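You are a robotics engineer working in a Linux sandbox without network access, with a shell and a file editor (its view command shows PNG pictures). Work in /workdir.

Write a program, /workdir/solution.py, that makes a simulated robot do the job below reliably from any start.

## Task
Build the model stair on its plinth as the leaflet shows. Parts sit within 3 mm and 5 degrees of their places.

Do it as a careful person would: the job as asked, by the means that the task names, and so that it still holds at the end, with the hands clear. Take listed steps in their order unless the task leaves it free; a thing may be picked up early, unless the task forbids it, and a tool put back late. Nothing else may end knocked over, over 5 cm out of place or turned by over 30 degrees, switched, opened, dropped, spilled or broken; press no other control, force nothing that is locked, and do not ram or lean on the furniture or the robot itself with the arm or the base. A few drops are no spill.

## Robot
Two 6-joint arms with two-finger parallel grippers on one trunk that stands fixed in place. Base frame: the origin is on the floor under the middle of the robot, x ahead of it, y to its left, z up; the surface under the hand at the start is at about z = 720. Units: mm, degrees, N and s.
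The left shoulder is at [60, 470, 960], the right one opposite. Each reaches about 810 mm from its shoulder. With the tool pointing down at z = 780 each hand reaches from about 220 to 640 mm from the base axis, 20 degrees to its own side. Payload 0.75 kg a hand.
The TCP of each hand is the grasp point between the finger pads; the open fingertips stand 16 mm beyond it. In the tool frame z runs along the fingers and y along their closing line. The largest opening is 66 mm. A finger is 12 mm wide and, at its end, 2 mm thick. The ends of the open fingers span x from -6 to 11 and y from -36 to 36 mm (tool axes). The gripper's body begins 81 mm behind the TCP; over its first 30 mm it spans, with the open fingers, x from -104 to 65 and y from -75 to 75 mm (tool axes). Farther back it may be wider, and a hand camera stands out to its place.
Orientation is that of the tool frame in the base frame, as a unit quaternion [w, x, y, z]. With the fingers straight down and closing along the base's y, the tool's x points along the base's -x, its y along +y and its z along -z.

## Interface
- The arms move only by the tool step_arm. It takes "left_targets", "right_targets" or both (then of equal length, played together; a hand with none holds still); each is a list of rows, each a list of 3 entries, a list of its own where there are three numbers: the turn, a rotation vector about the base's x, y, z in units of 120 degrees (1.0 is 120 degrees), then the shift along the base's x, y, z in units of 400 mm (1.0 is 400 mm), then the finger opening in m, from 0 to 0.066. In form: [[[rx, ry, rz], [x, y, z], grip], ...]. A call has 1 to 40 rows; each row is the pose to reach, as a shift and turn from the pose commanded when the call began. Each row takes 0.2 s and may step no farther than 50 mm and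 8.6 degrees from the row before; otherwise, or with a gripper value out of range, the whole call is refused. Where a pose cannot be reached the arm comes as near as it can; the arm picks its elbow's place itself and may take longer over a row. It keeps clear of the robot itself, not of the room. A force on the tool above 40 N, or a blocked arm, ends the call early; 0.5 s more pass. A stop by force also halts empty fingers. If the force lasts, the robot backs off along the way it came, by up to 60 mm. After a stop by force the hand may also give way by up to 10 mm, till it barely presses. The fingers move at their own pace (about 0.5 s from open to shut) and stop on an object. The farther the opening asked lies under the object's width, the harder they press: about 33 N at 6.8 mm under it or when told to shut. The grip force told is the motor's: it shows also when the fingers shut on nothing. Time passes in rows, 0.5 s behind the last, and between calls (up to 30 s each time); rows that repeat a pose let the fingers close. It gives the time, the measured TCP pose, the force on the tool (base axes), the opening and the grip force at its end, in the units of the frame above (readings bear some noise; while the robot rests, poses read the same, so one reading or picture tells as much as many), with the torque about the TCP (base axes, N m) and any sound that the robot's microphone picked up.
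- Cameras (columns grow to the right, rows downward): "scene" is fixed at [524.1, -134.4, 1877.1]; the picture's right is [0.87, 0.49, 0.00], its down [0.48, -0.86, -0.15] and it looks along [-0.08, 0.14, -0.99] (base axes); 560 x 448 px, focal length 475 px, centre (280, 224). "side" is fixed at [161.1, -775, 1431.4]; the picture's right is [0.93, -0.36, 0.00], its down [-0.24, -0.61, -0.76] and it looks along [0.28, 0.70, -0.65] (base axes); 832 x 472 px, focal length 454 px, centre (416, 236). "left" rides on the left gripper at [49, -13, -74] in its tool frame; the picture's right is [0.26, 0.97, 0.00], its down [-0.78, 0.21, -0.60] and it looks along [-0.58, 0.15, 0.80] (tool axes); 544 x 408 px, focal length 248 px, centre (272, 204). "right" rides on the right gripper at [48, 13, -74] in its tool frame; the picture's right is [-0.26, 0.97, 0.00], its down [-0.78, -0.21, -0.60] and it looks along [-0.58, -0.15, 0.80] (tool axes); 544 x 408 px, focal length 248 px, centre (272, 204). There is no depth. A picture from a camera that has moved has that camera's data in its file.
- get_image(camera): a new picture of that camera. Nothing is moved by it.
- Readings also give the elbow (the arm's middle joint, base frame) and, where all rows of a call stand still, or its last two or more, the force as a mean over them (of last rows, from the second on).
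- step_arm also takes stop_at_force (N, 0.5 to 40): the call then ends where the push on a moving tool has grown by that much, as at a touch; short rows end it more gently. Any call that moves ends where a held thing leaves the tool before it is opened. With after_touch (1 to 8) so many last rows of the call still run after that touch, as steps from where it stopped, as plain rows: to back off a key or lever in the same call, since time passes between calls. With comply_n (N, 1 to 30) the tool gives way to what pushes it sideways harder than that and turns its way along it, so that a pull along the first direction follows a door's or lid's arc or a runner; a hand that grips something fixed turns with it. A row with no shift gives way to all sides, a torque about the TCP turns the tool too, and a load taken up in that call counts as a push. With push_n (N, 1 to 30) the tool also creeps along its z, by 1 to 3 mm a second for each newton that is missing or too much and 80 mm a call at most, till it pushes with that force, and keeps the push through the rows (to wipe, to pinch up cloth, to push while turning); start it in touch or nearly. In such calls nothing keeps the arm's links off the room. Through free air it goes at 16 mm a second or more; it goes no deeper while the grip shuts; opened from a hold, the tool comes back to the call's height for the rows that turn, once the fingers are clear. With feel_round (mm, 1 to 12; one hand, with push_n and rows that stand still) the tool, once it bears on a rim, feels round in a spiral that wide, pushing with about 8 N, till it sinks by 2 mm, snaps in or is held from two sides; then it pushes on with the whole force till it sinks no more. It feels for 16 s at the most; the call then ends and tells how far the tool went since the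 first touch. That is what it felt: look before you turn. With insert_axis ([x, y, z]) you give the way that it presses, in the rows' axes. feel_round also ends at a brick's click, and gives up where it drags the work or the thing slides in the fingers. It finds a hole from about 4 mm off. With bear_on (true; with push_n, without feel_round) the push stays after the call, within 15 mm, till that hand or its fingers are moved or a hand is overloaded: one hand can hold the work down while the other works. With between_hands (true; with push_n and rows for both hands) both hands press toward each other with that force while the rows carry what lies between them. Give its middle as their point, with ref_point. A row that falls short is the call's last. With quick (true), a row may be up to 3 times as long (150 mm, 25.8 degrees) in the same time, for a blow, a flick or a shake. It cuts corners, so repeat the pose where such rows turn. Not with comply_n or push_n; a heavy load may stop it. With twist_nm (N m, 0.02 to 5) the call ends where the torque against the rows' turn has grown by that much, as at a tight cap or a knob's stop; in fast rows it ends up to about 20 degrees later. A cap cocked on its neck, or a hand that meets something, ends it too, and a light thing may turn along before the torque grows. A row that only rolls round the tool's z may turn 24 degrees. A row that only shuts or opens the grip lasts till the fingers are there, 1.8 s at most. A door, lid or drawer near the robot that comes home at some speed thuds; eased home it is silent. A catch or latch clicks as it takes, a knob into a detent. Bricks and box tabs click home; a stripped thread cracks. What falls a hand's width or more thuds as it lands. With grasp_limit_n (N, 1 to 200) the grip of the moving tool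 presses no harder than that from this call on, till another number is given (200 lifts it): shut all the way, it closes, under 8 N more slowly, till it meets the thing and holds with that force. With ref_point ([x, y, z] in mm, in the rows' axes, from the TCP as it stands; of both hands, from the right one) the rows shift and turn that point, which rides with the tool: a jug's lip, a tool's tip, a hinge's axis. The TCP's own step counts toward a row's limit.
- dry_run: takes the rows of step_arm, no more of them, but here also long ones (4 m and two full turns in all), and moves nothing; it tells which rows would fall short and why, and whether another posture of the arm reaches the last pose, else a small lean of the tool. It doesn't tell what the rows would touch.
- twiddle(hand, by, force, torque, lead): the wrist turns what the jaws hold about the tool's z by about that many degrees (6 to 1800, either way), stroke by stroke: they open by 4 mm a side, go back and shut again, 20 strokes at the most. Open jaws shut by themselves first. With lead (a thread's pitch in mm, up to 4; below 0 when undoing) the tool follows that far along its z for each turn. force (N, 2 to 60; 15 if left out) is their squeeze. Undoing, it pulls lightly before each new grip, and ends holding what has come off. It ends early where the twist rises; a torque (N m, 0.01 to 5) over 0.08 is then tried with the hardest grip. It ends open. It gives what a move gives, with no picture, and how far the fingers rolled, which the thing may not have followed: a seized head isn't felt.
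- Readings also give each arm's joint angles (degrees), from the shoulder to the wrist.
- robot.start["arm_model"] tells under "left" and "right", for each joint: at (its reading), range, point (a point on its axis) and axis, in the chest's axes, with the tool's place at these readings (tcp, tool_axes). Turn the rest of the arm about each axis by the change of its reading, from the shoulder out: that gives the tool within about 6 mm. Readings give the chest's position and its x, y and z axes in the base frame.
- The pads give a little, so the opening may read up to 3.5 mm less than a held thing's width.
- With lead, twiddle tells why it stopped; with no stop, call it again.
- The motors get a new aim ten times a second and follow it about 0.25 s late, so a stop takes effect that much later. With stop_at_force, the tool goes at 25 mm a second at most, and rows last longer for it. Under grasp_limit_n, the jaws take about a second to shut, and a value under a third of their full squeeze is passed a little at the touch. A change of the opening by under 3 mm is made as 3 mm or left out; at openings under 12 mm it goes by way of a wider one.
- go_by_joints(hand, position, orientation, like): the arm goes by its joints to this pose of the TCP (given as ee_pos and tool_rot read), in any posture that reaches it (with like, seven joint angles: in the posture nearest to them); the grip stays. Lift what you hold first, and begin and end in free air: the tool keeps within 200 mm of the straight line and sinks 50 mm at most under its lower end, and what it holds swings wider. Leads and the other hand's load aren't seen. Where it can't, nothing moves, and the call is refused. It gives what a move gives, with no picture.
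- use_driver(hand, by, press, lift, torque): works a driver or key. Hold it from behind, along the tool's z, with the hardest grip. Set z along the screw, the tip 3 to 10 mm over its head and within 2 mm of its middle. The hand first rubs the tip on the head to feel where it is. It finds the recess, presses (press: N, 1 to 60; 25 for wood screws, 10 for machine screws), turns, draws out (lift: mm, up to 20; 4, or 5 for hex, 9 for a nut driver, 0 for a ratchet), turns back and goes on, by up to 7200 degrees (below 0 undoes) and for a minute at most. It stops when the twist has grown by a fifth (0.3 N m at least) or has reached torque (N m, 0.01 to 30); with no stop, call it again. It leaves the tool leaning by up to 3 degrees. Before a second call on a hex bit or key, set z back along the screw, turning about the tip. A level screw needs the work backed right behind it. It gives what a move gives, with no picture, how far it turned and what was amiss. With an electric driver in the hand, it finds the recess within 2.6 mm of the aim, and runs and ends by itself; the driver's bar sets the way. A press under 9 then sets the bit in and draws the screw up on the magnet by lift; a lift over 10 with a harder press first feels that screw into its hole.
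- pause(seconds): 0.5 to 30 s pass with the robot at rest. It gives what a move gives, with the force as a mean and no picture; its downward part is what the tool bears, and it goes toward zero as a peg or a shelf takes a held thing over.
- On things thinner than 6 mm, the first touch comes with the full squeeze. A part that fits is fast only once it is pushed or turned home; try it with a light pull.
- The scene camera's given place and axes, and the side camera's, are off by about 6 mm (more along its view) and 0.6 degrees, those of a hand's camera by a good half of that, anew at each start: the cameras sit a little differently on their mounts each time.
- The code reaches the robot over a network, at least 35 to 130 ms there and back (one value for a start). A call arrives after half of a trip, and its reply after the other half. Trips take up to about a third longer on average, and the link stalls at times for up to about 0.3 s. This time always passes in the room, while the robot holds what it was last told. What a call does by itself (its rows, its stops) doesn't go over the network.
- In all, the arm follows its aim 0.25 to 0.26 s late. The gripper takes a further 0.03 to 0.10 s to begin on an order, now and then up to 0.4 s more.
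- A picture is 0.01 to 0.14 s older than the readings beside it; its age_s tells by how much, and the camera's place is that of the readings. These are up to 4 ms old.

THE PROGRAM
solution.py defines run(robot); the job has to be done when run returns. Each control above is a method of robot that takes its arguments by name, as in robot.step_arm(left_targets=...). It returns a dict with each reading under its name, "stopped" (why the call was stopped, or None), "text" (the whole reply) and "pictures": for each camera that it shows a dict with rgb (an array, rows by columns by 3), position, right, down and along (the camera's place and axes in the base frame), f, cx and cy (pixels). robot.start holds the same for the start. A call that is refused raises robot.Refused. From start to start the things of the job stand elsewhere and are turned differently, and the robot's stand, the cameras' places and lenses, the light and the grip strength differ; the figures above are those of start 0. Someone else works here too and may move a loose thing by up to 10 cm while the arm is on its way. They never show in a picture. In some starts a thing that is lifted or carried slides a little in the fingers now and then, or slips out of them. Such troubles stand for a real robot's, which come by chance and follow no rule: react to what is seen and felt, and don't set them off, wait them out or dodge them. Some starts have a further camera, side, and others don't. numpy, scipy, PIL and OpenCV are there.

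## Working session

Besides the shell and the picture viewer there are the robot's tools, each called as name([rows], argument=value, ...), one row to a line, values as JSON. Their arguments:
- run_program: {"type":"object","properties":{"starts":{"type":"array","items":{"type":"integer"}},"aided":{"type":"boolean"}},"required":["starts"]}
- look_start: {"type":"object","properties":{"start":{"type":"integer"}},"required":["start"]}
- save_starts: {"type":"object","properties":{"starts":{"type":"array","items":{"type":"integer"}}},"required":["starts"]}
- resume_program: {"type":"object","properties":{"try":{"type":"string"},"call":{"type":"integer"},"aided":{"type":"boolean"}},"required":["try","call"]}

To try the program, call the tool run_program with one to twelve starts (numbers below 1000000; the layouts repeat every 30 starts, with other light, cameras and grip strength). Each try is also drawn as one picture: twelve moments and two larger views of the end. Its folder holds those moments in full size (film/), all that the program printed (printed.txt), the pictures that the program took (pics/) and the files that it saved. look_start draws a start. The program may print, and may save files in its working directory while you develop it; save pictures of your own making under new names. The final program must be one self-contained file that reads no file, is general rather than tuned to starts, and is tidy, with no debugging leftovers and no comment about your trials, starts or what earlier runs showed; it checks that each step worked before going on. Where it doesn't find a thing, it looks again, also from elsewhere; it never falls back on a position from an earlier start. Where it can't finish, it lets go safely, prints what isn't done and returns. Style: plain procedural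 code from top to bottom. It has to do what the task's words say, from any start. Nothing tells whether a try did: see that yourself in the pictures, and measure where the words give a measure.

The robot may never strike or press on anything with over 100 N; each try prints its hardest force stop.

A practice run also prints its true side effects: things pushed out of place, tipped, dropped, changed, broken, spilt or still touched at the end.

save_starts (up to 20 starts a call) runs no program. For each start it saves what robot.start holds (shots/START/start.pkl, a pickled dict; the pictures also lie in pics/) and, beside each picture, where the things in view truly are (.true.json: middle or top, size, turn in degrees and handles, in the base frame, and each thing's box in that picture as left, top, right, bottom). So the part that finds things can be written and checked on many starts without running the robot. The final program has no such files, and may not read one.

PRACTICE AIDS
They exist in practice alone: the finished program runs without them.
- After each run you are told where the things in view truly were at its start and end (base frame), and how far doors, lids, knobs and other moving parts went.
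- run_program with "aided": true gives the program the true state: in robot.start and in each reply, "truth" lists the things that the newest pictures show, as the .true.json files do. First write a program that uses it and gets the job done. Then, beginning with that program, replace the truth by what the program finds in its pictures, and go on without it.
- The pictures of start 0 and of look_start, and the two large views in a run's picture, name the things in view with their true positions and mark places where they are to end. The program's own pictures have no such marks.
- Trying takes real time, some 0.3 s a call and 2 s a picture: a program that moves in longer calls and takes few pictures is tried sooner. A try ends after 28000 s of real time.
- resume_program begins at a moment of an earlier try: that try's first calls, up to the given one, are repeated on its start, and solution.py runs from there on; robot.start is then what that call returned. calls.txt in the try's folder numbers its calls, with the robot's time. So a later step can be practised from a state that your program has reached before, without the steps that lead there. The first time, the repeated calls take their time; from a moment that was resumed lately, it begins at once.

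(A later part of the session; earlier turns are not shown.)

```bash
cd /workdir && ls && wc -l src/*.py && cat src/f_look.py
```

```text
__pycache__
ba.py
build.py
dev.py
devhook.py
f.sh
geo.py
lg.sh
mont.py
old
olddev.py
pics
plot.py
r.sh
runs
sh.py
shots
shw.py
sm.py
solution.py
src
start0
tmp
vw.py
x.txt
xlib.py
   228 src/a_geom.py
   224 src/b_arm.py
   185 src/c_kit.py
   207 src/d_see.py
   369 src/e_plan.py
   408 src/f_look.py
   480 src/g_job.py
  2101 total
# ---------------------------------------------------------------- looking
# One Kalman filter holds the errors of both arms and, in its last six places, that of the part in question.

PART = slice(48, 54)
FIT_FLOOR = variances(0.12, 0.12, 0.12, 0.06, 0.06, 0.06)
ASTRAY = block_diag(*[np.zeros((18, 18)), variances(1.5, 1.5, 1.5, 0.5, 0.5, 0.5)] * 2, np.zeros((6, 6)))
SLID = block_diag(np.zeros((48, 48)), variances(4, 0.8, 4, 0.6, 6, 0.6))
SHIFTED = block_diag(np.zeros((48, 48)), variances(4, 4, 2, 2, 2, 4))
BEARING = {name: block_diag(np.kron(np.diag(side), variances(*[0] * 18, 0.3, 0.3, 0.3, 0.1, 0.1, 0.1)),
                            variances(0.4, 0.1, 0.4, 0.3, 0.7, 0.3)) for name, side in zip(SHOULDERS, np.eye(2))}
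FAIR, GOOD = 0.42, 0.7
LENS = dict(f=248, centre=np.array([271.5, 203.5]), extent=np.array([544, 408]))


def doubt_part(world, *deviations):
    """Takes up a part whose pose is this uncertain: in the tool's axes if it is held, else in the bench's."""
    world['doubt'][PART] = world['doubt'][:, PART] = 0
    world['doubt'][PART, PART] = variances(*deviations)


def hand_view(world, arm):
    """A new picture from a hand. The pose told with it differs a little from the arm's reading; that skew is noted."""
    picture = world['robot'].get_image(camera=arm['name'])['pictures'][arm['name']]
    T = inverse(frame(SHOULDERS[arm['name']])) @ camera_of(picture) @ inverse(arm['read_mount'])
    arm.update(q=joints_of(T), skew=(arm['skew'] + gap(inverse(arm['read']) @ T, np.eye(4))) / 2)
    return dict(view_of(picture, tool(arm) @ arm['mount']), arm=arm)


def edges_in(world, view, part=None, M=np.eye(4)):
    """The edges that a view should show of the part, or else of the plinth, the racks and the stair so far, once moved by M."""
    others = [p for p in world['parts'] if p['T'] is not None and p is not part]
    standing = world['fixed'] + [(p['kind']['form'], p['T']) for p in others if p['done']]
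    loose = [(p['kind']['form'], pose_of(world, p)) for p in others if not p['done']]
    screens = [body for arm in world['arms'].values() for body in arm_bodies(arm)[:2 if arm is view.get('arm') else 5]]
    if part is None:
        return sight(view, [(form, M @ T) for form, T in standing], [], screens + [(form, M @ T) for form, T in loose])
    return sight(view, [(part['kind']['form'], M @ pose_of(world, part))], standing + loose, screens, 3.0)


def edge_sets(world, views, part, M=np.eye(4)):
    """edges_in, for those of the views that should show enough of them."""
    return [edges for edges in (edges_in(world, view, part, M) for view in views) if edges['weight'].sum() > 8]


def about_of(part):
    return PINCH if part['holder'] else carry(part['T'], part['kind']['middle'])


def shown_by(world, view, part, errors):
    """The frame of the part, or else of the bench, as the view's camera would see it with those errors."""
    arm, T = view['arm'], np.eye(4) if part is None else motion(errors[..., PART], about_of(part)) @ part['T']
    if part is not None and part['holder']:
        holder = world['arms'][part['holder']]
        T = tool_at(holder, holder['q'], errors[..., holder['span']]) @ T
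    return view['T'] @ inverse(tool_at(arm, arm['q'], errors[..., arm['span']]) @ arm['mount']) @ T


def spread_in(world, view, part, pivot):
    """How the errors move the part or the bench about pivot in a view, and the covariance of that motion."""
    errors = world['errors']
    slopes = gap(shown_by(world, view, part, errors + 0.01 * np.eye(54)), shown_by(world, view, part, errors), pivot).T / 0.01
    return slopes, slopes @ world['doubt'] @ slopes.T + FIT_FLOOR


def correct(world, edges, part, pose):
    """Corrects all beliefs by edges that were drawn for the part, or else the bench, at a pose that nearly fits their view."""
    view, errors, pivot = edges['view'], world['errors'], edges['points'].mean(0)
    slopes, spread = spread_in(world, view, part, pivot)
    mean = gap(shown_by(world, view, part, errors), pose, pivot)
    x, left, match = settle([edges], pivot, spread, widths=(1.3, 0.8), mean=mean)
    shot(view, edges, motion(x, pivot), part and part['name'], match, x - mean, left, spread)  #D
    if match < FAIR:
        return
    gain, fitted, e = world['doubt'] @ slopes.T @ np.linalg.inv(spread), motion(x, pivot) @ pose, errors
    for _ in range(3):
        e = errors + gain @ (gap(fitted, shown_by(world, view, part, e), pivot) + slopes @ (e - errors))
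    errors[:] = e
    world['doubt'] -= gain @ (spread - left) @ gain.T
    world['doubt'] = (world['doubt'] + world['doubt'].T) / 2
    if part is not None:
        part['T'] = motion(errors[PART], about_of(part)) @ part['T']
        errors[PART] = 0


def locate(world, views, part=None, enough=GOOD):
    """Fits the part, or else the standing things, to the hands' views and corrects all beliefs.

    Where they don't match well enough it searches more widely. Gives how well they match, or None if they should not show."""
    for view in views:
        view['T'] = tool(view['arm']) @ view['arm']['mount']
    sets = edge_sets(world, views, part)
    if not sets:
        return None
    pivot, doubt, best = np.vstack([edges['points'] for edges in sets]).mean(0), world['doubt'], None
    for wider, enough in ((0, enough), (1, FAIR + 0.1), (7, 0))[:2 if part is None else 3]:
        world['doubt'] = doubt + wider * (ASTRAY if part is None else SLID if part['holder'] else SHIFTED)
        spread = np.mean([spread_in(world, edges['view'], part, pivot)[1] for edges in sets], 0)
        M = motion(seek(sets, pivot, spread)[0], pivot)
        moved = edge_sets(world, [edges['view'] for edges in sets], part, M)
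        match = settle(moved, pivot, spread, widths=(1.3, 0.8))[2] if moved else 0
        if best is None or match > max(best[0] + 0.07, FAIR):
            best = match, M, moved, world['doubt']
        if wider: log('   wider', part and part['name'], best[0], match, gap(M, np.eye(4), pivot))  #D
        if best[0] > enough:
            break
    match, M, moved, world['doubt'] = best
    pose = M if part is None else M @ pose_of(world, part)
    for edges in moved:
        correct(world, edges, part, pose)
    return match


def lengthwise_fit(world, views, part, axis):
    """A score for how a long held part fits views at its believed place along axis, in which its ends and steps count the most."""
    sets, pivot = edge_sets(world, views, part), carry(tool(world['arms'][part['holder']]), PINCH)
    if not sets or depth_in(part['kind']['form'], carry(inverse(part['T']), [PINCH])) < -6:
        return -np.inf
    along = np.r_[pose_of(world, part)[:3, :3] @ axis, 0, 0, 0]
    x, _, match = seek(sets, pivot, variances(2.5, 2.5, 2.5, 1.5, 1.5, 1.5) - 5 * np.outer(along, along))
    ends = [some(edges, np.abs(edges['tangents'] @ along[:3]) < 0.99) for edges in sets]
    ends, spread = [edges for edges in ends if len(edges['points'])], 4 * (FIT_FLOOR + np.outer(along, along))
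    weight = sum(np.where(edges['sure'], 1, 0.125).sum() for edges in ends)
    return 30 * match + (weight * (settle(ends, pivot, spread, x, mean=x)[2] - 0.35) if ends else 0)


def slid_along(world, views, part):
    """Moves a long held part along itself to where it fits views best; tells whether it had slid so."""
    axis, scores = np.eye(3)[part['kind']['extent'].argmax()], []
    trials = part['T'] @ frame(np.outer(np.r_[0, -60:0:6, 6:61:6], axis))
    for T in trials:
        part['T'] = T
        scores.append(lengthwise_fit(world, views, part, axis) - 4 * bool(scores))
        if scores[0] > 23:
            break
    if np.argmax(scores): log('  SLID', part['name'], np.round(scores))  #D
    part['T'] = trials[np.argmax(scores)]
    return np.argmax(scores) > 0


def look(world, arms, part=None, enough=GOOD):
    """Takes a picture with each of the arms and finds in them the standing things, then the part; gives the last match."""
    views = [hand_view(world, arm) for arm in arms]
    matches = [locate(world, [view], None, enough) for view in views]
    if part is None:
        return matches[0]
    match, extent = locate(world, views, part, enough), part['kind']['extent']
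    if part['holder'] and len(views) > 1 and extent.max() > 4 * np.median(extent) and slid_along(world, views, part):
        world['doubt'] += SLID / 2
        match = locate(world, views, part)
    return match


def amiss(world, view, part):
    """Whether a view should show the part well where it is believed to be, but does not."""
    edges, spread = edges_in(world, view, part), variances(0.5, 0.5, 0.5, 0.3, 0.3, 0.3)
    return edges['weight'].sum() > 25 and settle([edges], edges['points'].mean(0), spread, widths=(1.3, 0.8))[2] < 0.3


def telling(world, arm, part, pivot):
    """The information that the arm's picture would give on the part's shift and turn about pivot, relative to the stair."""
    view = dict(LENS, T=tool(arm) @ arm['mount'], arm=arm)
    spread = FIT_FLOOR
    for edges, known in ((edges_in(world, view, part), variances(50, 50, 50, 50, 50, 50)),
                         (edges_in(world, view), variances(0.6, 0.6, 0.6, 0.2, 0.2, 0.2))):
        slopes = slopes_of(view, edges['points'], edges['across'], pivot)[edges['sure']]
        spread = spread + np.linalg.inv(np.linalg.inv(known) + slopes.T @ slopes / 6)
    return np.linalg.inv(spread)


def watch_post(world, part, pose, last):
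    """Joint angles from which the free hand best sees the held part at pose, on its way to last; the best first."""
    arm, kind = world['arms'][part['holder']], part['kind']
    watcher, grasp = other_arm(world, arm), inverse(part['T'])
    there = dict(arm, q=joints_for(arm, pose @ grasp))
    leaving = [joints_for(arm, last @ grasp @ frame(-back * EZ)) for back in (0, BACK_OFF[-1])]
    swept = [body for q in leaving for body in arm_bodies(dict(arm, q=q))]
    feet = carry(pose, kind['feet'])
    points = np.vstack([carry(pose, kind['skin'][::len(kind['skin']) // 24])] + [feet] * 4)
    span, pivot = size(np.ptp(points, axis=0)), feet.mean(0)
    posts = viewpoints(world, watcher, points, (100 + span / 4, 300 + span / 4), part, (), swept)[:14]
    known = np.linalg.inv(variances(3, 3, 3, 3, 3, 3))
    known += telling(dict(world, arms={arm['name']: there, watcher['name']: watcher}), there, part, pivot) / 4
    levers = np.vstack([np.c_[np.eye(3), np.radians(np.cross(foot - pivot, np.eye(3)))] for foot in feet])
    blurs = []
    for q in posts:
        eye = dict(watcher, q=q, width=WIDEST)
        total = known + telling(dict(world, arms={arm['name']: there, watcher['name']: eye}), eye, part, pivot)
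        blurs.append(np.sqrt(np.trace(levers @ np.linalg.inv(total) @ levers.T) / len(feet)))
    log('  posts', np.array(blurs))  #D
    return [posts[k] for k in np.argsort(blurs + 0.01 * np.arange(len(posts)))]


def fit_mount(start, arm):
    """Finds how a camera sits on its hand from the outline of the fingers in its picture."""
    view = view_of(start['pictures'][arm['name']], arm['mount'])
    edges = sight(view, [(BLADES[side], frame(side * arm['width'] / 2 * EY)) for side in (1, -1)], [])
    edges, pivot = some(edges, edges['sure'] & (edges['points'][:, 2] > -31)), arm['mount'][:3, 3]
    x, _, match = seek([edges], pivot, variances(4, 4, 4, 0.3, 0.3, 0.3), grid((12, 1.5), (9, 1.5), (12, 1.5), 0, 0, 0))
    log('mount', arm['name'], x, match)  #D
    if match > 0.4:
        arm['mount'] = inverse(motion(x, pivot)) @ arm['mount']


def scene_view(world):
    picture = world['robot'].get_image(camera='scene')['pictures']['scene']
    return view_of(picture, world.get('scene', camera_of(picture)))


def fit_bench(world):
    """Finds the plinth and the racks in the scene camera's picture, and sets the bench frame by them."""
    view = scene_view(world)
    camera, base = view['T'], frame((-520, 0, -720))
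    racked = [(part['kind']['form'], part['T']) for part in world['parts'] if part['racked']]
    for spread, trials in ((variances(60, 60, 6, 0.4, 0.4, 2), grid((200, 8), (240, 8), 0, 0, 0, (4, 4))),
                           (variances(4, 4, 6, 0.4, 0.4, 1), None)):
        edges = sight(dict(view, T=base @ camera), world['fixed'], racked)
        x, _, match = seek([edges], np.zeros(3), spread, trials)
        shot(edges['view'], edges, motion(x), 'bench', match, x, _, spread)  #D
        base = inverse(motion(x)) @ base
    world['scene'] = base @ camera
    origin = inverse(base)[:3, 3]
    world['base'] = spin(EZ, turn_of(base)[2]) @ frame((-origin[0], -origin[1], -origin[2]))
    for name, arm in world['arms'].items():
        arm['base'] = world['base'] @ frame(SHOULDERS[name])
    world['furniture'] = [(BENCH_TOP, np.eye(4)), (STAND, world['base'])]
    return match > 0.2


def fit_leaflet(world, view):
    """Finds the leaflet, which stands behind the plinth, by its outline."""
    guess = frame((150, 220, 0))
    edges = sight(view, [(LEAFLET, guess)], [])
    edges = some(edges, carry(inverse(guess), edges['points']) @ (260, 0, -150) < 100)
    x = seek([edges], guess[:3, 3], variances(50, 90, 2, 0.3, 0.3, 10), grid((100, 8), (220, 8), 0, 0, 0, (28, 4)))[0]
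    world['furniture'].append((LEAFLET, motion(x, guess[:3, 3]) @ guess))


# ---------------------------------------------------------------- recognising a loose part

def traced(world, view, part, near=None):
    """The view with maps of the part's colour, of that colour where nothing known would give it, and of the known depth.

    Its blob is points behind that unexplained colour; near is (point, distance) and confines the rays to them."""
    width, height = view['extent']
    pixels = np.stack(np.meshgrid(np.arange(0.5, width, 2), np.arange(0.5, height, 2)), -1)
    rays, eye = rays_of(view, pixels.reshape(-1, 2)), view['T'][:3, 3]
    arms = [body for arm in world['arms'].values() for body in arm_bodies(arm)[:2 if arm is view.get('arm') else 5]]
    reach, stuff, _ = cast(things(world, part) + arms, eye, rays)
    ground = eye + rays * reach[:, None]
    stuff[(inland(ground) < 2) | (ground[:, 0] > 340)] = BLACK
    stuff, reach = (cv2.resize(a.reshape(pixels.shape[:2]).astype(np.float32), (width, height), interpolation=cv2.INTER_NEAREST)
                    for a in (stuff, reach))
    rgb = cv2.GaussianBlur(view['rgb'].astype(np.float32), (0, 0), 0.7)
    if (stuff == BENCH).mean() > 0.05:
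        rgb *= np.array([127, 126, 123]) / np.median(rgb[stuff == BENCH], axis=0)
    bright, yellow = rgb.mean(2), (rgb[..., 1] - rgb[..., 2]) / (rgb.mean(2) + 10)
    if part['kind']['stuff'] == OAK:
        like = np.clip((yellow - 0.2) / 0.12, 0, 1)
    else:
        like = np.clip((bright - 140) / 35, 0, 1) * (np.abs(yellow) < 0.1)
    new = like * (1 - cv2.dilate(np.isin(stuff, (part['kind']['stuff'], BLACK, PAPER)).astype(np.uint8), np.ones((5, 5))))
    weights = new[::2, ::2].ravel() ** 2 * (1 if near is None else size(np.cross(unit(rays), near[0] - eye)) < near[1])
    blob = CHANCE.choice(ground, 6000, p=weights / weights.sum()) if weights.sum() > 2 else None
    return dict(view, colour=0.3 * like + 0.7 * new, new=new, reach=reach, blob=blob)


def coloured(view, points):
    """For each set of points how far the view has the part's colour there; hidden points count for little."""
    pixels, depth = project(view, points)
    return np.where(depth > sampled(view['reach'], pixels) + 3, 0.2, sampled(view['colour'], pixels)).mean(1)


def draped(world, part, T):
    """The pose in which the part would come to rest on what lies under it, if let down from above T."""
    kind = part['kind']
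    middle, reach = carry(T, kind['middle']), size(kind['extent']) / 2 + 4
    plan_view = np.stack(np.meshgrid(*[np.arange(-reach, reach, 2)] * 2, indexing='ij'), -1)
    rays = np.c_[plan_view.reshape(-1, 2), np.full(plan_view.size // 2, -1e5)]
    heights = 1e5 * (1 - cast(things(world, part), middle * (1, 1, 0) + 1e5 * EZ, rays)[0]).reshape(plan_view.shape[:2])
    tilts = grid(0, 0, 0, (45, 3), (45, 3), 0)
    poses = motion(tilts, middle) @ T
    points = carry(poses, kind['skin'])
    cells = np.clip(np.round((points - middle + reach)[..., :2] / 2).astype(int), 0, len(heights) - 1)
    lifts, best = (np.maximum(heights, 0)[cells[..., 0], cells[..., 1]] - points[..., 2]).max(1), len(tilts) // 2
    for _ in range(15):
        best = np.where(size(tilts - tilts[best]) < 7, lifts + 0.04 * size(tilts), np.inf).argmin()
    return frame(lifts[best] * EZ) @ poses[best]


def resting_guesses(world, view, part, count):
    """Poses in which the part, lying in one of its usual ways, would explain the blob of a view."""
    kind, eye, found = part['kind'], view['T'][:3, 3], []
    square = np.clip(1.5 * carry(spin(EZ, np.arange(0, 360, 15)), EX), -1, 1)
    for rest in part['rests']:
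        points, corners = carry(rest, kind['inner']), carry(rest, kind['form']['corners'])
        around = (corners.max(0) + corners.min(0) + square * (np.ptp(corners, axis=0) + 12)) / 2
        poses = frame(view['blob']) @ spin(EZ, CHANCE.uniform(0, 360, 6000)) @ frame(-CHANCE.choice(points, 6000) * (1, 1, 0))
        for step in (4, 2, 0):
            places = carry(poses, points)
            scores = coloured(view, places) - sampled(view['new'], project(view, carry(poses, around))[0]).mean(1) / 2
            best = distinct_best(scores, places[:, :12], 0.13 * size(kind['extent']), 20 if step else count)
            scores, poses = scores[best], poses[best]
            if step:
                jitter = motion(CHANCE.normal(size=(60, 6)) * step * (1, 1, 0, 0, 0, 1))
                poses = np.vstack([poses, (poses[:, None] @ jitter).reshape(-1, 4, 4)])
        poses = poses[scores > 0.18]
        for T in np.vstack([poses, poses[:count // 3 + 1] @ spin(EZ, 180)]) @ rest:
            seen_at = carry(T, kind['middle'])
            along = (carry(draped(world, part, T), kind['middle'])[2] - eye[2]) / (seen_at[2] - eye[2])
            found.append(draped(world, part, frame((seen_at - eye) * (along - 1)) @ T))
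    return found


def covered(view, form, poses):
    """For each pose the share of the view's blob that the box round a shape would hide."""
    eye = view['T'][:3, 3]
    origins, rays = carry(inverse(poses), eye)[:, None], (view['blob'][:50] - eye) @ poses[:, :3, :3] + 1e-9
    a, b = (form['low'] - 1 - origins) / rays, (form['high'] + 1 - origins) / rays
    return (np.minimum(a, b).max(2) < np.maximum(a, b).min(2)).mean(1)


def leaning_guesses(views, kind):
    """Poses, however the part be turned, in which it would explain the blobs of several views."""
    seeds = np.vstack([view['blob'] for view in views])
    levers = size(np.cross(kind['inner'] - kind['middle'], np.eye(3)[:, None])).mean(1)
    toward = unit(np.vstack([view['T'][:3, 3] - view['blob'] for view in views]))
    seeds = seeds + toward * CHANCE.uniform(0, 1, (len(seeds), 1)) ** 2 * size(kind['extent'])
    poses = frame(seeds, any_turns(len(seeds))) @ frame(-CHANCE.choice(kind['inner'], len(seeds)))
    for step in (0.07, 0.05, 0.035, 0.025, 0.015, 0.01, 0):
        places = carry(poses, kind['inner'])
        sunk = (places[..., 2] < 0).mean(1)
        scores = sum(coloured(view, places) + covered(view, kind['form'], poses) - sunk for view in views)
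        poses = poses[distinct_best(scores, places[:, :12], 0.1 * size(kind['extent']), 30 if step else 6)]
        if step:
            jitter = CHANCE.normal(size=(70, 6)) * step * size(kind['extent']) * np.r_[1, 1, 1, np.degrees(1 / levers)]
            poses = np.vstack([poses, (poses[:, None] @ motion(jitter / 2, kind['middle'])).reshape(-1, 4, 4)])
    return list(poses) + list(poses[0] @ motion(180 * np.eye(6)[3:], kind['middle']))


def fit_ends(world, views, part, T):
    """Slides the handrail along its length until its two ends, which differ, fit views best; gives the pose and their match."""
    pivot = T[:3, 3]
    for trials in (np.outer(np.arange(-30, 30), np.r_[T[:3, 1], 0, 0, 0]), np.zeros((1, 6))):
        part['T'], ends = T, []
        for edges in [edges_in(world, view, part) for view in views]:
            along = carry(inverse(T), edges['points'])[:, 1] - part['kind']['middle'][1]
            ends += [some(edges, edges['sure'] & (side * along > 105)) for side in (1, -1)]
        ends = [end for end in ends if len(end['points']) > 5]
        if not ends:
            return T, 0
        start = trials[sum(scan(end, pivot, trials, 1.2) for end in ends).argmax()]
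        x, _, match = settle(ends, pivot, variances(1, 1, 0.7, 0.3, 0.3, 0.3), start, mean=start)
        T = motion(x, pivot) @ T
    return T, match * min(0.5 + len(ends) / 4, 1)


def unlike(kind, A, B):
    """Whether a part at pose A sticks out well beyond where it would be at pose B."""
    return depth_in(kind['form'], carry(inverse(B) @ A, kind['skin'])).min() < -4


def own_colour(view, kind, T):
    """How far a view has a part's colour where it would show at pose T; white tells only on upturned faces."""
    points, eye = carry(T, kind['inner']), view['T'][:3, 3]
    weights = (kind['stuff'] == OAK) + (cast([(kind['form'], T)], eye, points - eye)[2][:, 2] > 0.5) + 0.02
    return np.average(coloured(view, points[:, None]), weights=weights)


def judged(world, views, part, T):
    """Fits the part to views from the pose T; gives a score and the fitted pose."""
    kind, ends, total, share = part['kind'], 0.75, 0, 0
    tilt = min(0.5 + 0.3 * np.degrees(np.arccos(min(1, (part['rests'][:, 2, :3] @ T[2, :3]).max()))), 8)
    for spread in (variances(5, 5, 1 + tilt / 2, tilt, tilt, max(12 if size(kind['extent']) < 70 else 3, tilt)),
                   variances(1.5, 1.5, 1, tilt, tilt, max(2, tilt))):
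        part['T'], pivot = T, carry(T, kind['middle'])
        sets = [edges for edges in (edges_in(world, view, part) for view in views) if len(edges['points']) > 5]
        if not sets:
            return 0, T
        x = seek(sets, pivot, spread)[0]
        T = motion(x, pivot) @ T
    for edges in sets:
        y, _, match = settle([edges], pivot, variances(0.7, 0.7, 0.7, 0.2, 0.2, 0.2), x, (1.3, 0.8), x)
        match *= np.where(edges['sure'], 1, edges['weight'] / 2).sum() / edges['weight'].sum()
        if edges['rim'].any() and 'arm' in edges['view']:
            match *= 0.6 + 0.6 * settle([some(edges, edges['rim'])], pivot, FIT_FLOOR, y, (0.8,), y)[2]
        total, share = total + match * len(edges['points']) ** 0.5, share + len(edges['points']) ** 0.5
    if part['name'] == 'handrail':
        T, ends = fit_ends(world, views, part, T)
    colour = np.mean([own_colour(view, kind, T) for view in views])
    bodies, skin, homes = things(world, part), carry(T, kind['skin']), part['racks'] + [part['place']]
    housed = np.any([depth_in(kind['form'], carry(inverse(home), skin)) > -4 for home in homes], 0)
    adrift = not housed.all() and (room(skin[None], 0, bodies)[0] > 5 or room(skin[None, ~housed], 0, bodies)[0] < -5)
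    buried = (room(carry(T, kind['inner'])[:, None], 0, bodies, 1) < -0.3).mean() > 0.5
    return total / share * (0.25 + ends) * colour ** (1 / len(views)) / (1 + adrift + 4 * buried), T


def candidates(world, views, part, guesses=(), count=5):
    """Poses in which the part may lie in one or two traced views, the best first, each with its score."""
    kept, marked, guesses = part['T'], [view for view in views if view['blob'] is not None], list(guesses)
    if len(part['rests']) > 1:
        guesses += part['racks'] + [part['place']]
    if marked and marked[-1] is views[-1]:
        guesses += resting_guesses(world, views[-1], part, count if len(part['rests']) < 3 else 2)
    results = [judged(world, views, part, T) for T in guesses]
    if len(marked) > 1 and max([0] + [score for score, _ in results]) < GOOD:
        results += [judged(world, views, part, T) for T in leaning_guesses(marked, part['kind'])]
    part['T'] = kept
    return sorted(results, key=lambda entry: -entry[0])
```

```bash
cd /workdir && cat src/g_job.py
```

```text
# ---------------------------------------------------------------- handling the parts

IN_HAND = (1, 0.3, 1, 0.8, 1.5, 0.8)


def travel(world, arm, *goals):
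    """Takes an arm to the first of these sets of joint angles that it can get to, round whatever is in the way."""
    for berth, goal in [(1, goal) for goal in goals[:3]] + [(berth, goal) for goal in goals[:1] for berth in (0.4, 0.15, 0)]:
        path = route(world, arm, goal, berth)
        log('travel', arm['name'], goal.round(0), berth, None if path is None else len(path))  #D
        if path is not None:
            arm['sag'], arm['play'] = 0.5 * arm['sag'], 0.8 * arm['play']
            arrived = drive(world, arm, path, 0.2 + 0.6 * berth)
            learn(arm, goal if arrived else arm['q'])
            return arrived
    return False


def park(world, arm):
    return np.abs(arm['q'] - PARK).max() < 8 or travel(world, arm, PARK)


def steer(world, arm, T, within):
    """Brings the tool to T, again and again until the fingertips are within that many mm of their place."""
    for _ in range(3):
        if size(carry(tool(arm), PINCH) - carry(T, PINCH)) < within:
            break
        if not glide(world, arm, T):
            return False
    return True


def back_away(world, arm):
    return glide(world, arm, tool(arm) @ frame(-BACK_OFF[-1] * EZ), pace=0.25)


def let_go(world, part, T):
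    """Opens the hand that holds the part, which is then taken to be at T, and draws it back."""
    arm = world['arms'][part['holder']]
    part.update(T=T, holder=None, last=T[:3, 3])
    arm['held'] = None
    set_fingers(world, arm, opening_for(part['width'], 7))
    back_away(world, arm)
    set_fingers(world, arm, opening_for(part['width'], 20))


def calibrate(world, arm):
    """Looks at the plinth and the racks from several sides until the arm's errors are known."""
    side, good = 1 if arm['name'] == 'left' else -1, 0
    for spot in ((-60, 200, 10), (0, 0, 30), (-60, 200, 10), (0, 280, 20), (0, 60, 20), (-100, 300, 10), (0, 100, 20)):
        points = np.multiply(spot, (1, side, 1)) + np.array(corners_of(-70, 70, -90, 90, 20, 20))
        far, last = ((230, 300), [tool(arm)[:3, 3]]) if good else ((330, 380), [])
        if good < 4 and travel(world, arm, *viewpoints(world, arm, points, far, crosswise=last)):
            good += (look(world, [arm]) or 0) > FAIR
    log('calibrated', arm['name'], good, arm['errors'])  #D
    return park(world, arm) and good > 1


def face(world, points, far, part=None, crosswise=()):
    """Brings an empty hand's camera to where it sees points well from about that far; gives the arm, or None."""
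    for arm in sorted(world['arms'].values(), key=lambda arm: size(arm['base'][:3, 3] - points.mean(0))):
        park(world, other_arm(world, arm))
        if travel(world, arm, *viewpoints(world, arm, points, (far, far + 90), part, crosswise)):
            set_fingers(world, arm, WIDEST)
            return arm


def close_up(world, part, crosswise):
    points = carry(part['T'], np.vstack([part['kind']['skin'][::4]] + [part['kind']['feet']] * 6))
    return face(world, points, 130 + size(np.ptp(points, axis=0)) / 3, part, crosswise)


def steady_view(world, arm):
    """A hand's view, with the camera's frame corrected by the standing things in it."""
    view = hand_view(world, arm)
    locate(world, [view])
    return dict(view, T=tool(arm) @ arm['mount'])


def inspect(world, part, T):
    """Looks closely for the part near the pose T; from several sides if it has moved or fallen, or may lie another way."""
    kind, found, views, loose = part['kind'], [(0, T)], [], 0.5 if len(part['rests']) == 1 else 2
    for again in range(4):
        part['T'] = found[0][1]
        middle, length = carry(part['T'], kind['middle']), part['T'][:3, kind['extent'].argmax()]
        arm = close_up(world, part, [view['T'][:3, 3] for view in views] + [middle + 999 * length])
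        if not arm:
            break
        views = views[-1:] + [traced(world, steady_view(world, arm), part, (middle, size(kind['extent']) / 2 + 25))]
        found = candidates(world, views, part, [T for _, T in found[:4]])
        keep_view(world, views, part, found)  #D
        best, part['T'] = found[0]
        rival = any(score > 0.8 * best and unlike(kind, other, part['T']) for score, other in found)
        moved = size(carry(part['T'], kind['middle']) - middle) > 20
        as_expected = best > 0.25 and not (loose > 1 or rival or moved)
        if best > part['convincing'] and (again > 1 or not rival) if again else as_expected:
            doubt_part(world, 1.5, 1.5, loose, loose, loose, 2)
            locate(world, views[-1:], part)
            return True
        if best < 0.1 + 0.07 * again:
            break
    part['T'] = None
    return False


def follow_up(world, view, part, near):
    """Looks closely at the two spots where a view from afar makes the part likeliest."""
    found = candidates(world, [traced(world, view, part, near)], part, count=3)
    keep_view(world, [view], part, found)  #D
    if not found:
        return False
    scores, poses = map(np.array, zip(*found))
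    best = distinct_best(scores, carry(poses, [part['kind']['middle']]), 40, 2)
    return any(inspect(world, part, poses[k]) for k in best if scores[k] > 0.1)


def find(world, part):
    """Finds a loose part: where it was, else by the scene camera, else by looking all over the bench with the hands."""
    if not empty_hands(world):
        return False
    if part['T'] is not None and inspect(world, part, part['T']):
        return True
    for arm in world['arms'].values():
        park(world, arm)
    log('scene', part['name'])  #D
    if follow_up(world, scene_view(world), part, None):
        return True
    part['rests'] = part['kind']['rests']
    spots = sorted(grid((110, 110), (420, 210), 0, 0, 0, 0)[:, :3] - 50 * EX, key=lambda spot: size(spot - part['last']))
    for spot in [part['last'] * (1, 1, 0.3)] + spots[:9]:
        log('sweep', part['name'], spot)  #D
        arm = face(world, spot + np.array(corners_of(-80, 80, -80, 80, 10, 10)), 260)
        if arm and follow_up(world, steady_view(world, arm), part, (spot, 200)):
            return True
    part['convincing'] *= 0.75
    return False


def pinch(world, part, arm, grasp, width, reach):
    """Brings open fingers round the part, looking on the way, and shuts them; tells whether they hold it."""
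    if not part['holder']:
        park(world, other_arm(world, arm))
    planned, others = pose_of(world, part), things(world, part)
    slack = next((s for s in (10, 7) if room(carry(planned @ reach, finger_points(width + s))[None], 0, others) > 0.7), 5)
    set_fingers(world, arm, opening_for(width, slack))
    if not travel(world, arm, joints_for(arm, planned @ reach @ frame(-BACK_OFF[-1] * EZ))) or part['T'] is None:
        return False
    doubt_part(world, *(IN_HAND if part['holder'] else (0.5, 0.5, 0.3, 0.5, 0.5, 0.6)))
    for back, within in ((22, 1.5), (12, 1.5), (0, 1.2)):
        match = look(world, [arm], part, GOOD if back > 12 else FAIR) if back else None
        unseen = match is not None and match < (0.15 if part['racked'] else 0.3)
        part['racked'] &= not unseen
        if unseen or not steer(world, arm, pose_of(world, part) @ reach @ frame(-back * EZ), within) or part['T'] is None:
            back_away(world, arm)
            return False
    log('  seen', part['name'], gap(pose_of(world, part), planned))  #D
    pose = pose_of(world, part)
    set_fingers(world, arm, 0)
    log('  closed', arm['width'], 'for', width, 'tool moved', gap(tool(arm), pose @ reach))  #D
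    part['racked'] = False
    if not max(0.8, width - 4.5) < arm['width'] < width + 2:
        set_fingers(world, arm, opening_for(width, slack))
        back_away(world, arm)
        return False
    slide = gap(inverse(tool(arm)) @ pose, inverse(grasp), PINCH)
    part.update(T=motion(slide * (1, 0, 1, 0, 1, 0), PINCH) @ inverse(grasp), holder=arm['name'], width=width)
    arm['held'] = part
    return True


def take(world, part, hold):
    """Picks the part up or takes it from the other hand."""
    arm, grasp, width, reach, pose = hold
    giver, given = world['arms'].get(part['holder']), part.get('width')
    if giver:
        if not (park(world, arm) and part['holder'] and travel(world, giver, joints_for(giver, pose @ inverse(part['T'])))):
            return False
        doubt_part(world, *IN_HAND)
        look(world, [giver], part, FAIR)
    rise = 0 if giver else way_out(world, part)[0][2, 3] - part['T'][2, 3]
    if not pinch(world, part, arm, grasp, width, reach):
        return False
    if giver:
        giver['held'] = None
        set_fingers(world, giver, opening_for(given, 12))
        back_away(world, giver)
    else:
        glide(world, arm, frame(rise * EZ) @ tool(arm), 0.15)
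    if part['holder']:
        doubt_part(world, *IN_HAND)
        look(world, [arm], part)
        log('  in hand', gap(part['T'], inverse(grasp), PINCH), arm['width'])  #D
    return part['holder'] is not None


def set_down(world, part):
    """Lays the held part on a free spot of the bench."""
    arm, pose = world['arms'][part['holder']], resting_place(world, part)
    log('SET DOWN', part['name'], None if pose is None else (pose[:3, 3], turn_of(pose)))  #D
    if pose is None:
        return False
    goal = pose @ inverse(part['T'])
    park(world, other_arm(world, arm))
    there = part['holder'] and travel(world, arm, joints_for(arm, frame(40 * EZ) @ goal))
    if not (there and follow(world, arm, [frame(-2 * EZ) @ goal], 0.1)):
        return False
    let_go(world, part, pose)
    part['rests'] = part['kind']['rests']
    return True


def short_of(world, part, eyes, goal, enough):
    """Looks how far each of the held part's feet is from where it is at goal."""
    world['doubt'] += BEARING[part['holder']]
    locate(world, [hand_view(world, eye) for eye in eyes], part, enough)
    log('  lower', *DEV.pop('step', (0, 0)), 0, 'h', carry(pose_of(world, part) - part['place'], part['kind']['feet'])[:, 2].max(), 'off', gap(pose_of(world, part), part['place']), 'F', DEV['trace'][-len(eyes) - 1][3][part['holder'] + '_ft_force'])  #D
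    return carry(pose_of(world, part) - goal, part['kind']['feet'])


def line_up(world, part, eyes, above, goal, enough, attempt):
    """Moves the held part to goal again and again, at times afresh from above, until it is seen to hang just there."""
    aside = np.zeros(3)
    for step in range(8):
        poses = [above] * (step % 3 == 2) + [frame(aside) @ goal]
        if not follow(world, eyes[0], poses @ inverse(part['T']), 0.06):
            return False
        offsets = short_of(world, part, eyes, goal, enough)
        if size(offsets[:, :2]).max() < 0.75 + 0.1 * attempt and offsets[:, 2].max() < 2.5:
            return True
        aside = np.clip(aside - 0.3 * offsets.mean(0), -1, 1)
    return False


def lower_in(world, part, eyes, above, goal, enough, attempt):
    """Lowers the held part from above to goal a step at a time. It gives up on a rim; further in it stirs the part about.

    A snug part is first brought back against the stair, which deflects a hand sideways. Later attempts aim a little aside."""
    arm, snug, stuck = eyes[0], part['kind']['snug'], 0
    aside = CHANCE.normal(size=3) * (1, 1 - snug, 0) * min(0.3 * attempt, 1.2)
    aside += snug * np.array([1 if arm['name'] == 'right' else -1, -0.9, 0])
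    drop, mouth = goal[2, 3] - part['place'][2, 3], above[2, 3] - goal[2, 3] - 7
    _, out, height = carry(pose_of(world, part) - goal, part['kind']['feet']).max(0)
    for _ in range(16):
        tucking = snug and out > 1.6 and height > 6.5
        if stuck > (0 if tucking or height > mouth + 0.5 else 3):
            break
        level = height + 0.5 if tucking else max(height - (8 if height < mouth else 7), -2)
        star = carry(spin(EZ, CHANCE.uniform(0, 360) + 144 * np.arange(6)), (0.4 + 0.7 * stuck) * EX)
        spots = aside + level * EZ + np.vstack([star[:6 * (stuck > 1 and not snug)], np.zeros(3)])
        if not follow(world, arm, frame(spots) @ goal @ inverse(part['T']), 0.06):
            return False
        DEV['step'] = stuck, level  #D
        before, (_, out, height) = height, short_of(world, part, eyes, goal, enough).max(0)
        if height < 2.5 + max(stuck * (1 - 0.3 * snug) - drop, 0):
            return True
        stuck = 0 if height < before - 3 or (tucking and out < 1.6) else stuck + 1 + snug * stuck
    return False


def seated(world, part, eyes):
    """Looks whether a part that was let go sits in its place; where that isn't clear, again from other sides."""
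    kind = part['kind']
    corner_play = 2.5 if kind['snug'] or kind['dropped'] else 6
    for enough in (0.5, 0.45, 0.35):
        part['T'] = part['place']
        doubt_part(world, 0.6, 0.6, 1, 0.7, 0.7, 0.7)
        match = (look(world, eyes, part) if eyes else None) or 0
        off = gap(part['T'], part['place'], carry(part['place'], kind['middle']))
        farthest = size(carry(part['T'] - part['place'], kind['form']['corners'])).max()
        log('PUT', part['name'], match, off)  #D
        if match > enough and size(off[:3]) < 2.2 and size(off[3:]) < 3.5 and farthest < corner_play:
            part['T'] = part['place']
            return True
        part['racked'] = bool(match > 0.5)
        if enough > 0.35:
            eyes = [arm for arm in [close_up(world, part, [tool(eye)[:3, 3] for eye in eyes[-1:]])] if arm]
    if not part['racked']:
        part.update(T=None, rests=kind['rests'], last=part['place'][:3, 3])
    return False


def work_home(world, part, above, goal, margin, attempts):
    """Takes the held part from that margin over the pose above down to goal, watched by the other hand, and lets go there."""
    arm = world['arms'][part['holder']]
    watcher, posts = other_arm(world, arm), watch_post(world, part, above, goal)
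    set_fingers(world, watcher, WIDEST)
    eyes = [arm, watcher] if travel(world, watcher, *posts) else [arm]
    if not part['holder']:
        return False
    doubt_part(world, *IN_HAND)
    for attempt in attempts:
        for pose in (frame(margin * EZ) @ above, above):
            match = look(world, eyes, part) or 0
            log('  at', match, gap(pose_of(world, part), part['place']))  #D
            if match < 0.3 or not glide(world, arm, pose @ inverse(part['T']), 0.1):
                return False
        bring_down = line_up if part['kind']['dropped'] else lower_in
        if bring_down(world, part, eyes, above, goal, min(match - 0.1, GOOD), attempt):
            let_go(world, part, part['place'])
            return seated(world, part, eyes)
        if not (part['holder'] and follow(world, arm, [frame(1.4 * margin * EZ) @ above @ inverse(part['T'])], 0.1)):
            break
    return False


def put(world, part, leniency, tries):
    """Brings the held part to its place and sets it in; tells whether it sits there."""
    arm, kind = world['arms'][part['holder']], part['kind']
    widths = np.full(len(kind['turns']), part['width'])
    costs, ways = place_costs(world, arm, part, kind['turns'] @ inverse(part['T']), widths, leniency + 2)
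    part['T'] = part['T'] @ inverse(kind['turns'][costs.argmin()])
    first, above, goal = [part['place'] @ pose for pose in kind['ways'][ways[costs.argmin()]][1]]
    park(world, other_arm(world, arm))
    if not (part['holder'] and travel(world, arm, joints_for(arm, first @ inverse(part['T'])))):
        return False
    done = work_home(world, part, above, goal, 7, range(tries, tries + 6))
    if part['holder']:
        glide(world, arm, first @ inverse(part['T']))
    return done


def reseat(world, part):
    """Pinches a part that is a little out of its place and works it home without taking it out."""
    kind, arms, goal = part['kind'], list(world['arms'].values()), part['place'] @ part['kind']['ways'][0][1][2]
    above = frame(np.clip(carry(part['T'] - goal, kind['feet'])[:, 2].max() + 2, 3, 12) * EZ) @ goal
    costs = [stance_costs(world, arm, part, kind['grasps'], kind['widths'], [above, goal, part['T']], 7, 1.5) for arm in arms]
    costs = costs + kind['costs'] + CHANCE.uniform(0, 0.5, len(kind['costs']))
    side, best = np.unravel_index(costs.argmin(), costs.shape)
    log('RESEAT', part['name'], costs.min(), arms[side]['name'], desc(kind['grasps'][best]))  #D
    grasp = kind['grasps'][best]
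    if costs.min() == np.inf or not pinch(world, part, arms[side], grasp, kind['widths'][best], grasp):
        return False
    done = work_home(world, part, above, goal, 1, range(4))
    if part['holder']:
        let_go(world, part, pose_of(world, part))
        return seated(world, part, [])
    return done


def empty_hands(world):
    for arm in world['arms'].values():
        any(set_down(world, arm['held']) for _ in range(3) if arm['held'])
    return not any(arm['held'] for arm in world['arms'].values())


def rake(world, part):
    """Herds a part that no hand can get at to a handier spot with the handrail's tip; tells whether that may go on."""
    stick = next(other for other in world['parts'] if other['name'] == 'handrail')
    shift = None if stick is part or stick['done'] else handy_shift(world, part)
    if shift is None or not find(world, stick) or easiest_pick(world, stick, 0)[1] == np.inf:
        return False
    hold, poses = raking(world, part, stick, shift)
    arm = hold[0]
    log('RAKE', part['name'], shift, arm['name'], desc(hold[1], hold[3]), None if poses is None else len(poses))  #D
    if take(world, stick, hold) and poses is not None and travel(world, arm, joints_for(arm, poses[0] @ inverse(stick['T']))):
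        doubt_part(world, *IN_HAND)
        look(world, [arm], stick)
        if stick['holder'] and follow(world, arm, poses @ inverse(stick['T']), 0.3):
            part.update(T=frame(shift) @ part['T'], last=part['T'][:3, 3] + shift, rests=part['kind']['rests'])
    return find(world, part)


def mend(world, latest):
    """Looks whether the parts set before the latest are still in their places, and sees to those that aren't."""
    views = [steady_view(world, arm) for arm in world['arms'].values()]
    earlier = [part for part in world['parts'] if part['done'] and part is not latest]
    for part in [part for part in earlier if any(amiss(world, view, part) for view in views)]:
        log('AMISS', part['name'])  #D
        if empty_hands(world):
            part['done'] = False
            part['done'] = seated(world, part, []) or any(reseat(world, part) for _ in range(3) if part['T'] is not None)


def choose_among_twins(world, part):
    """Of the loose parts that are just like this one, gives it the one that is easiest to bring."""
    twins = [p for p in world['parts'] if p['kind'] is part['kind'] and not (p['done'] or p['racked'] or p['T'] is None)]
    if len(twins) > 1:
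        best = min(twins, key=lambda twin: plan(without(world, twin), dict(twin, place=part['place']))[1])
        for key in ('T', 'last', 'rests'):
            part[key], best[key] = best[key], part[key]


def next_part(world):
    return next((part for part in world['parts'] if not part['done']), None)


def build_in(world, part):
    """Works at getting the next part into its place until another one is next; tells whether it came to that."""
    choose_among_twins(world, part)
    setbacks = 0
    while setbacks < 9 and part is next_part(world):
        if not (part['holder'] or part['racked'] or find(world, part)):
            setbacks += 4
            continue
        for leniency in (0, 1.5, 3):
            holds = plan(world, part, leniency, min(setbacks, 3))[0]
            if holds:
                break
        log('PLAN', part['name'], setbacks, leniency, 0, holds and ' -> '.join(h[0]['name'] + ' ' + desc(h[1], h[3]) for h in holds))  #D
        if not (holds or part['holder']):
            part['racked'] = False
            setbacks += 3
            rake(world, part)
        elif not holds or (part['holder'] and int(setbacks) in (3, 6)):
            setbacks += 1 if set_down(world, part) else 3
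        elif part['holder'] and len(holds) == 1:
            part['done'] = put(world, part, leniency, int(setbacks))
            setbacks += 1
            mend(world, part)
        else:
            setbacks += 0.125 if take(world, part, holds[bool(part['holder'])]) else 1
    return part is not next_part(world)


def clear_early(world, part):
    """Moves a loose part to a handier spot if the stair would be in the way of picking it up when its turn comes."""
    turn_comes = [p['name'] for p in world['parts']].index(part['name'])
    later = dict(world, parts=[dict(p, T=p['place']) for p in world['parts'][:turn_comes]] + world['parts'][turn_comes:])
    for leniency in (0, 0, 1.5, 1.5, 3, 3):
        if part['T'] is not None and easiest_pick(later, part, 0)[1] < max(6, easiest_pick(world, part, 1.5)[1] + 3):
            return
        if find(world, part):
            hold, cost = easiest_pick(world, part, leniency)
            log('EARLY', part['name'], leniency, cost, easiest_pick(later, part, 0)[1], hold[0]['name'], desc(hold[1], hold[3]))  #D
            if cost < easiest_pick(later, part, 0)[1] - 3:
                take(world, part, hold)
                empty_hands(world)
            elif easiest_pick(world, part, 3)[1] == np.inf and not rake(world, part):
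                return


def survey(world):
    """Parks the arms, finds the bench and the loose parts, and calibrates both arms."""
    for arm in world['arms'].values():
        fit_mount(world['robot'].start, arm)
        set_aim(world, arm, world['robot'].start)
        drive(world, arm, [PARK], 0.8)
    if not any(fit_bench(world) for _ in range(3)):
        return False
    view = scene_view(world)
    fit_leaflet(world, view)
    for part in 2 * world['parts']:
        if part['T'] is None:
            found = candidates(world, [traced(world, view, part)], part, count=3)
            part['T'] = found[0][1] if found and found[0][0] > 0.22 else None
            log('survey', part['name'], np.array([f[0] for f in found]), found and (found[0][1][:3, 3], turn_of(found[0][1])))  #D
    return all([calibrate(world, arm) for arm in world['arms'].values()])


def new_world(robot):
    errors = np.zeros(54)
    arms = {name: new_arm(robot.start, name, errors, slice(24 * k, 24 * k + 24)) for k, name in enumerate(SHOULDERS)}
    return dict(robot=robot, errors=errors, doubt=block_diag(ARM_DOUBT, ARM_DOUBT, np.eye(6)), parts=parts_list(),
                arms=arms, fixed=[(form, np.eye(4)) for form in [PLINTH] + RACKS])


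def build(world):
    """Builds the parts in, in the leaflet's order, going back to any that comes out of its place meanwhile."""
    for turn_now in range(len(world['parts']) + 6):
        for part in world['parts'][-3:] if turn_now in (0, 2) else ():
            clear_early(world, part)
        if not (next_part(world) and empty_hands(world) and build_in(world, next_part(world))):
            break


def finish(world):
    empty_hands(world)
    for arm in world['arms'].values():
        park(world, arm)


def run(robot):
    world = new_world(robot)
    for stage in (build, finish) if survey(world) else ():
        try:
            stage(world)
        except robot.Refused as refusal:
            print(f'The robot refused a move: {refusal}')
    missing = [part['name'] for part in world['parts'] if not part['done']]
    print('Not done: ' + ', '.join(missing) if missing else 'The stair is built.')
```

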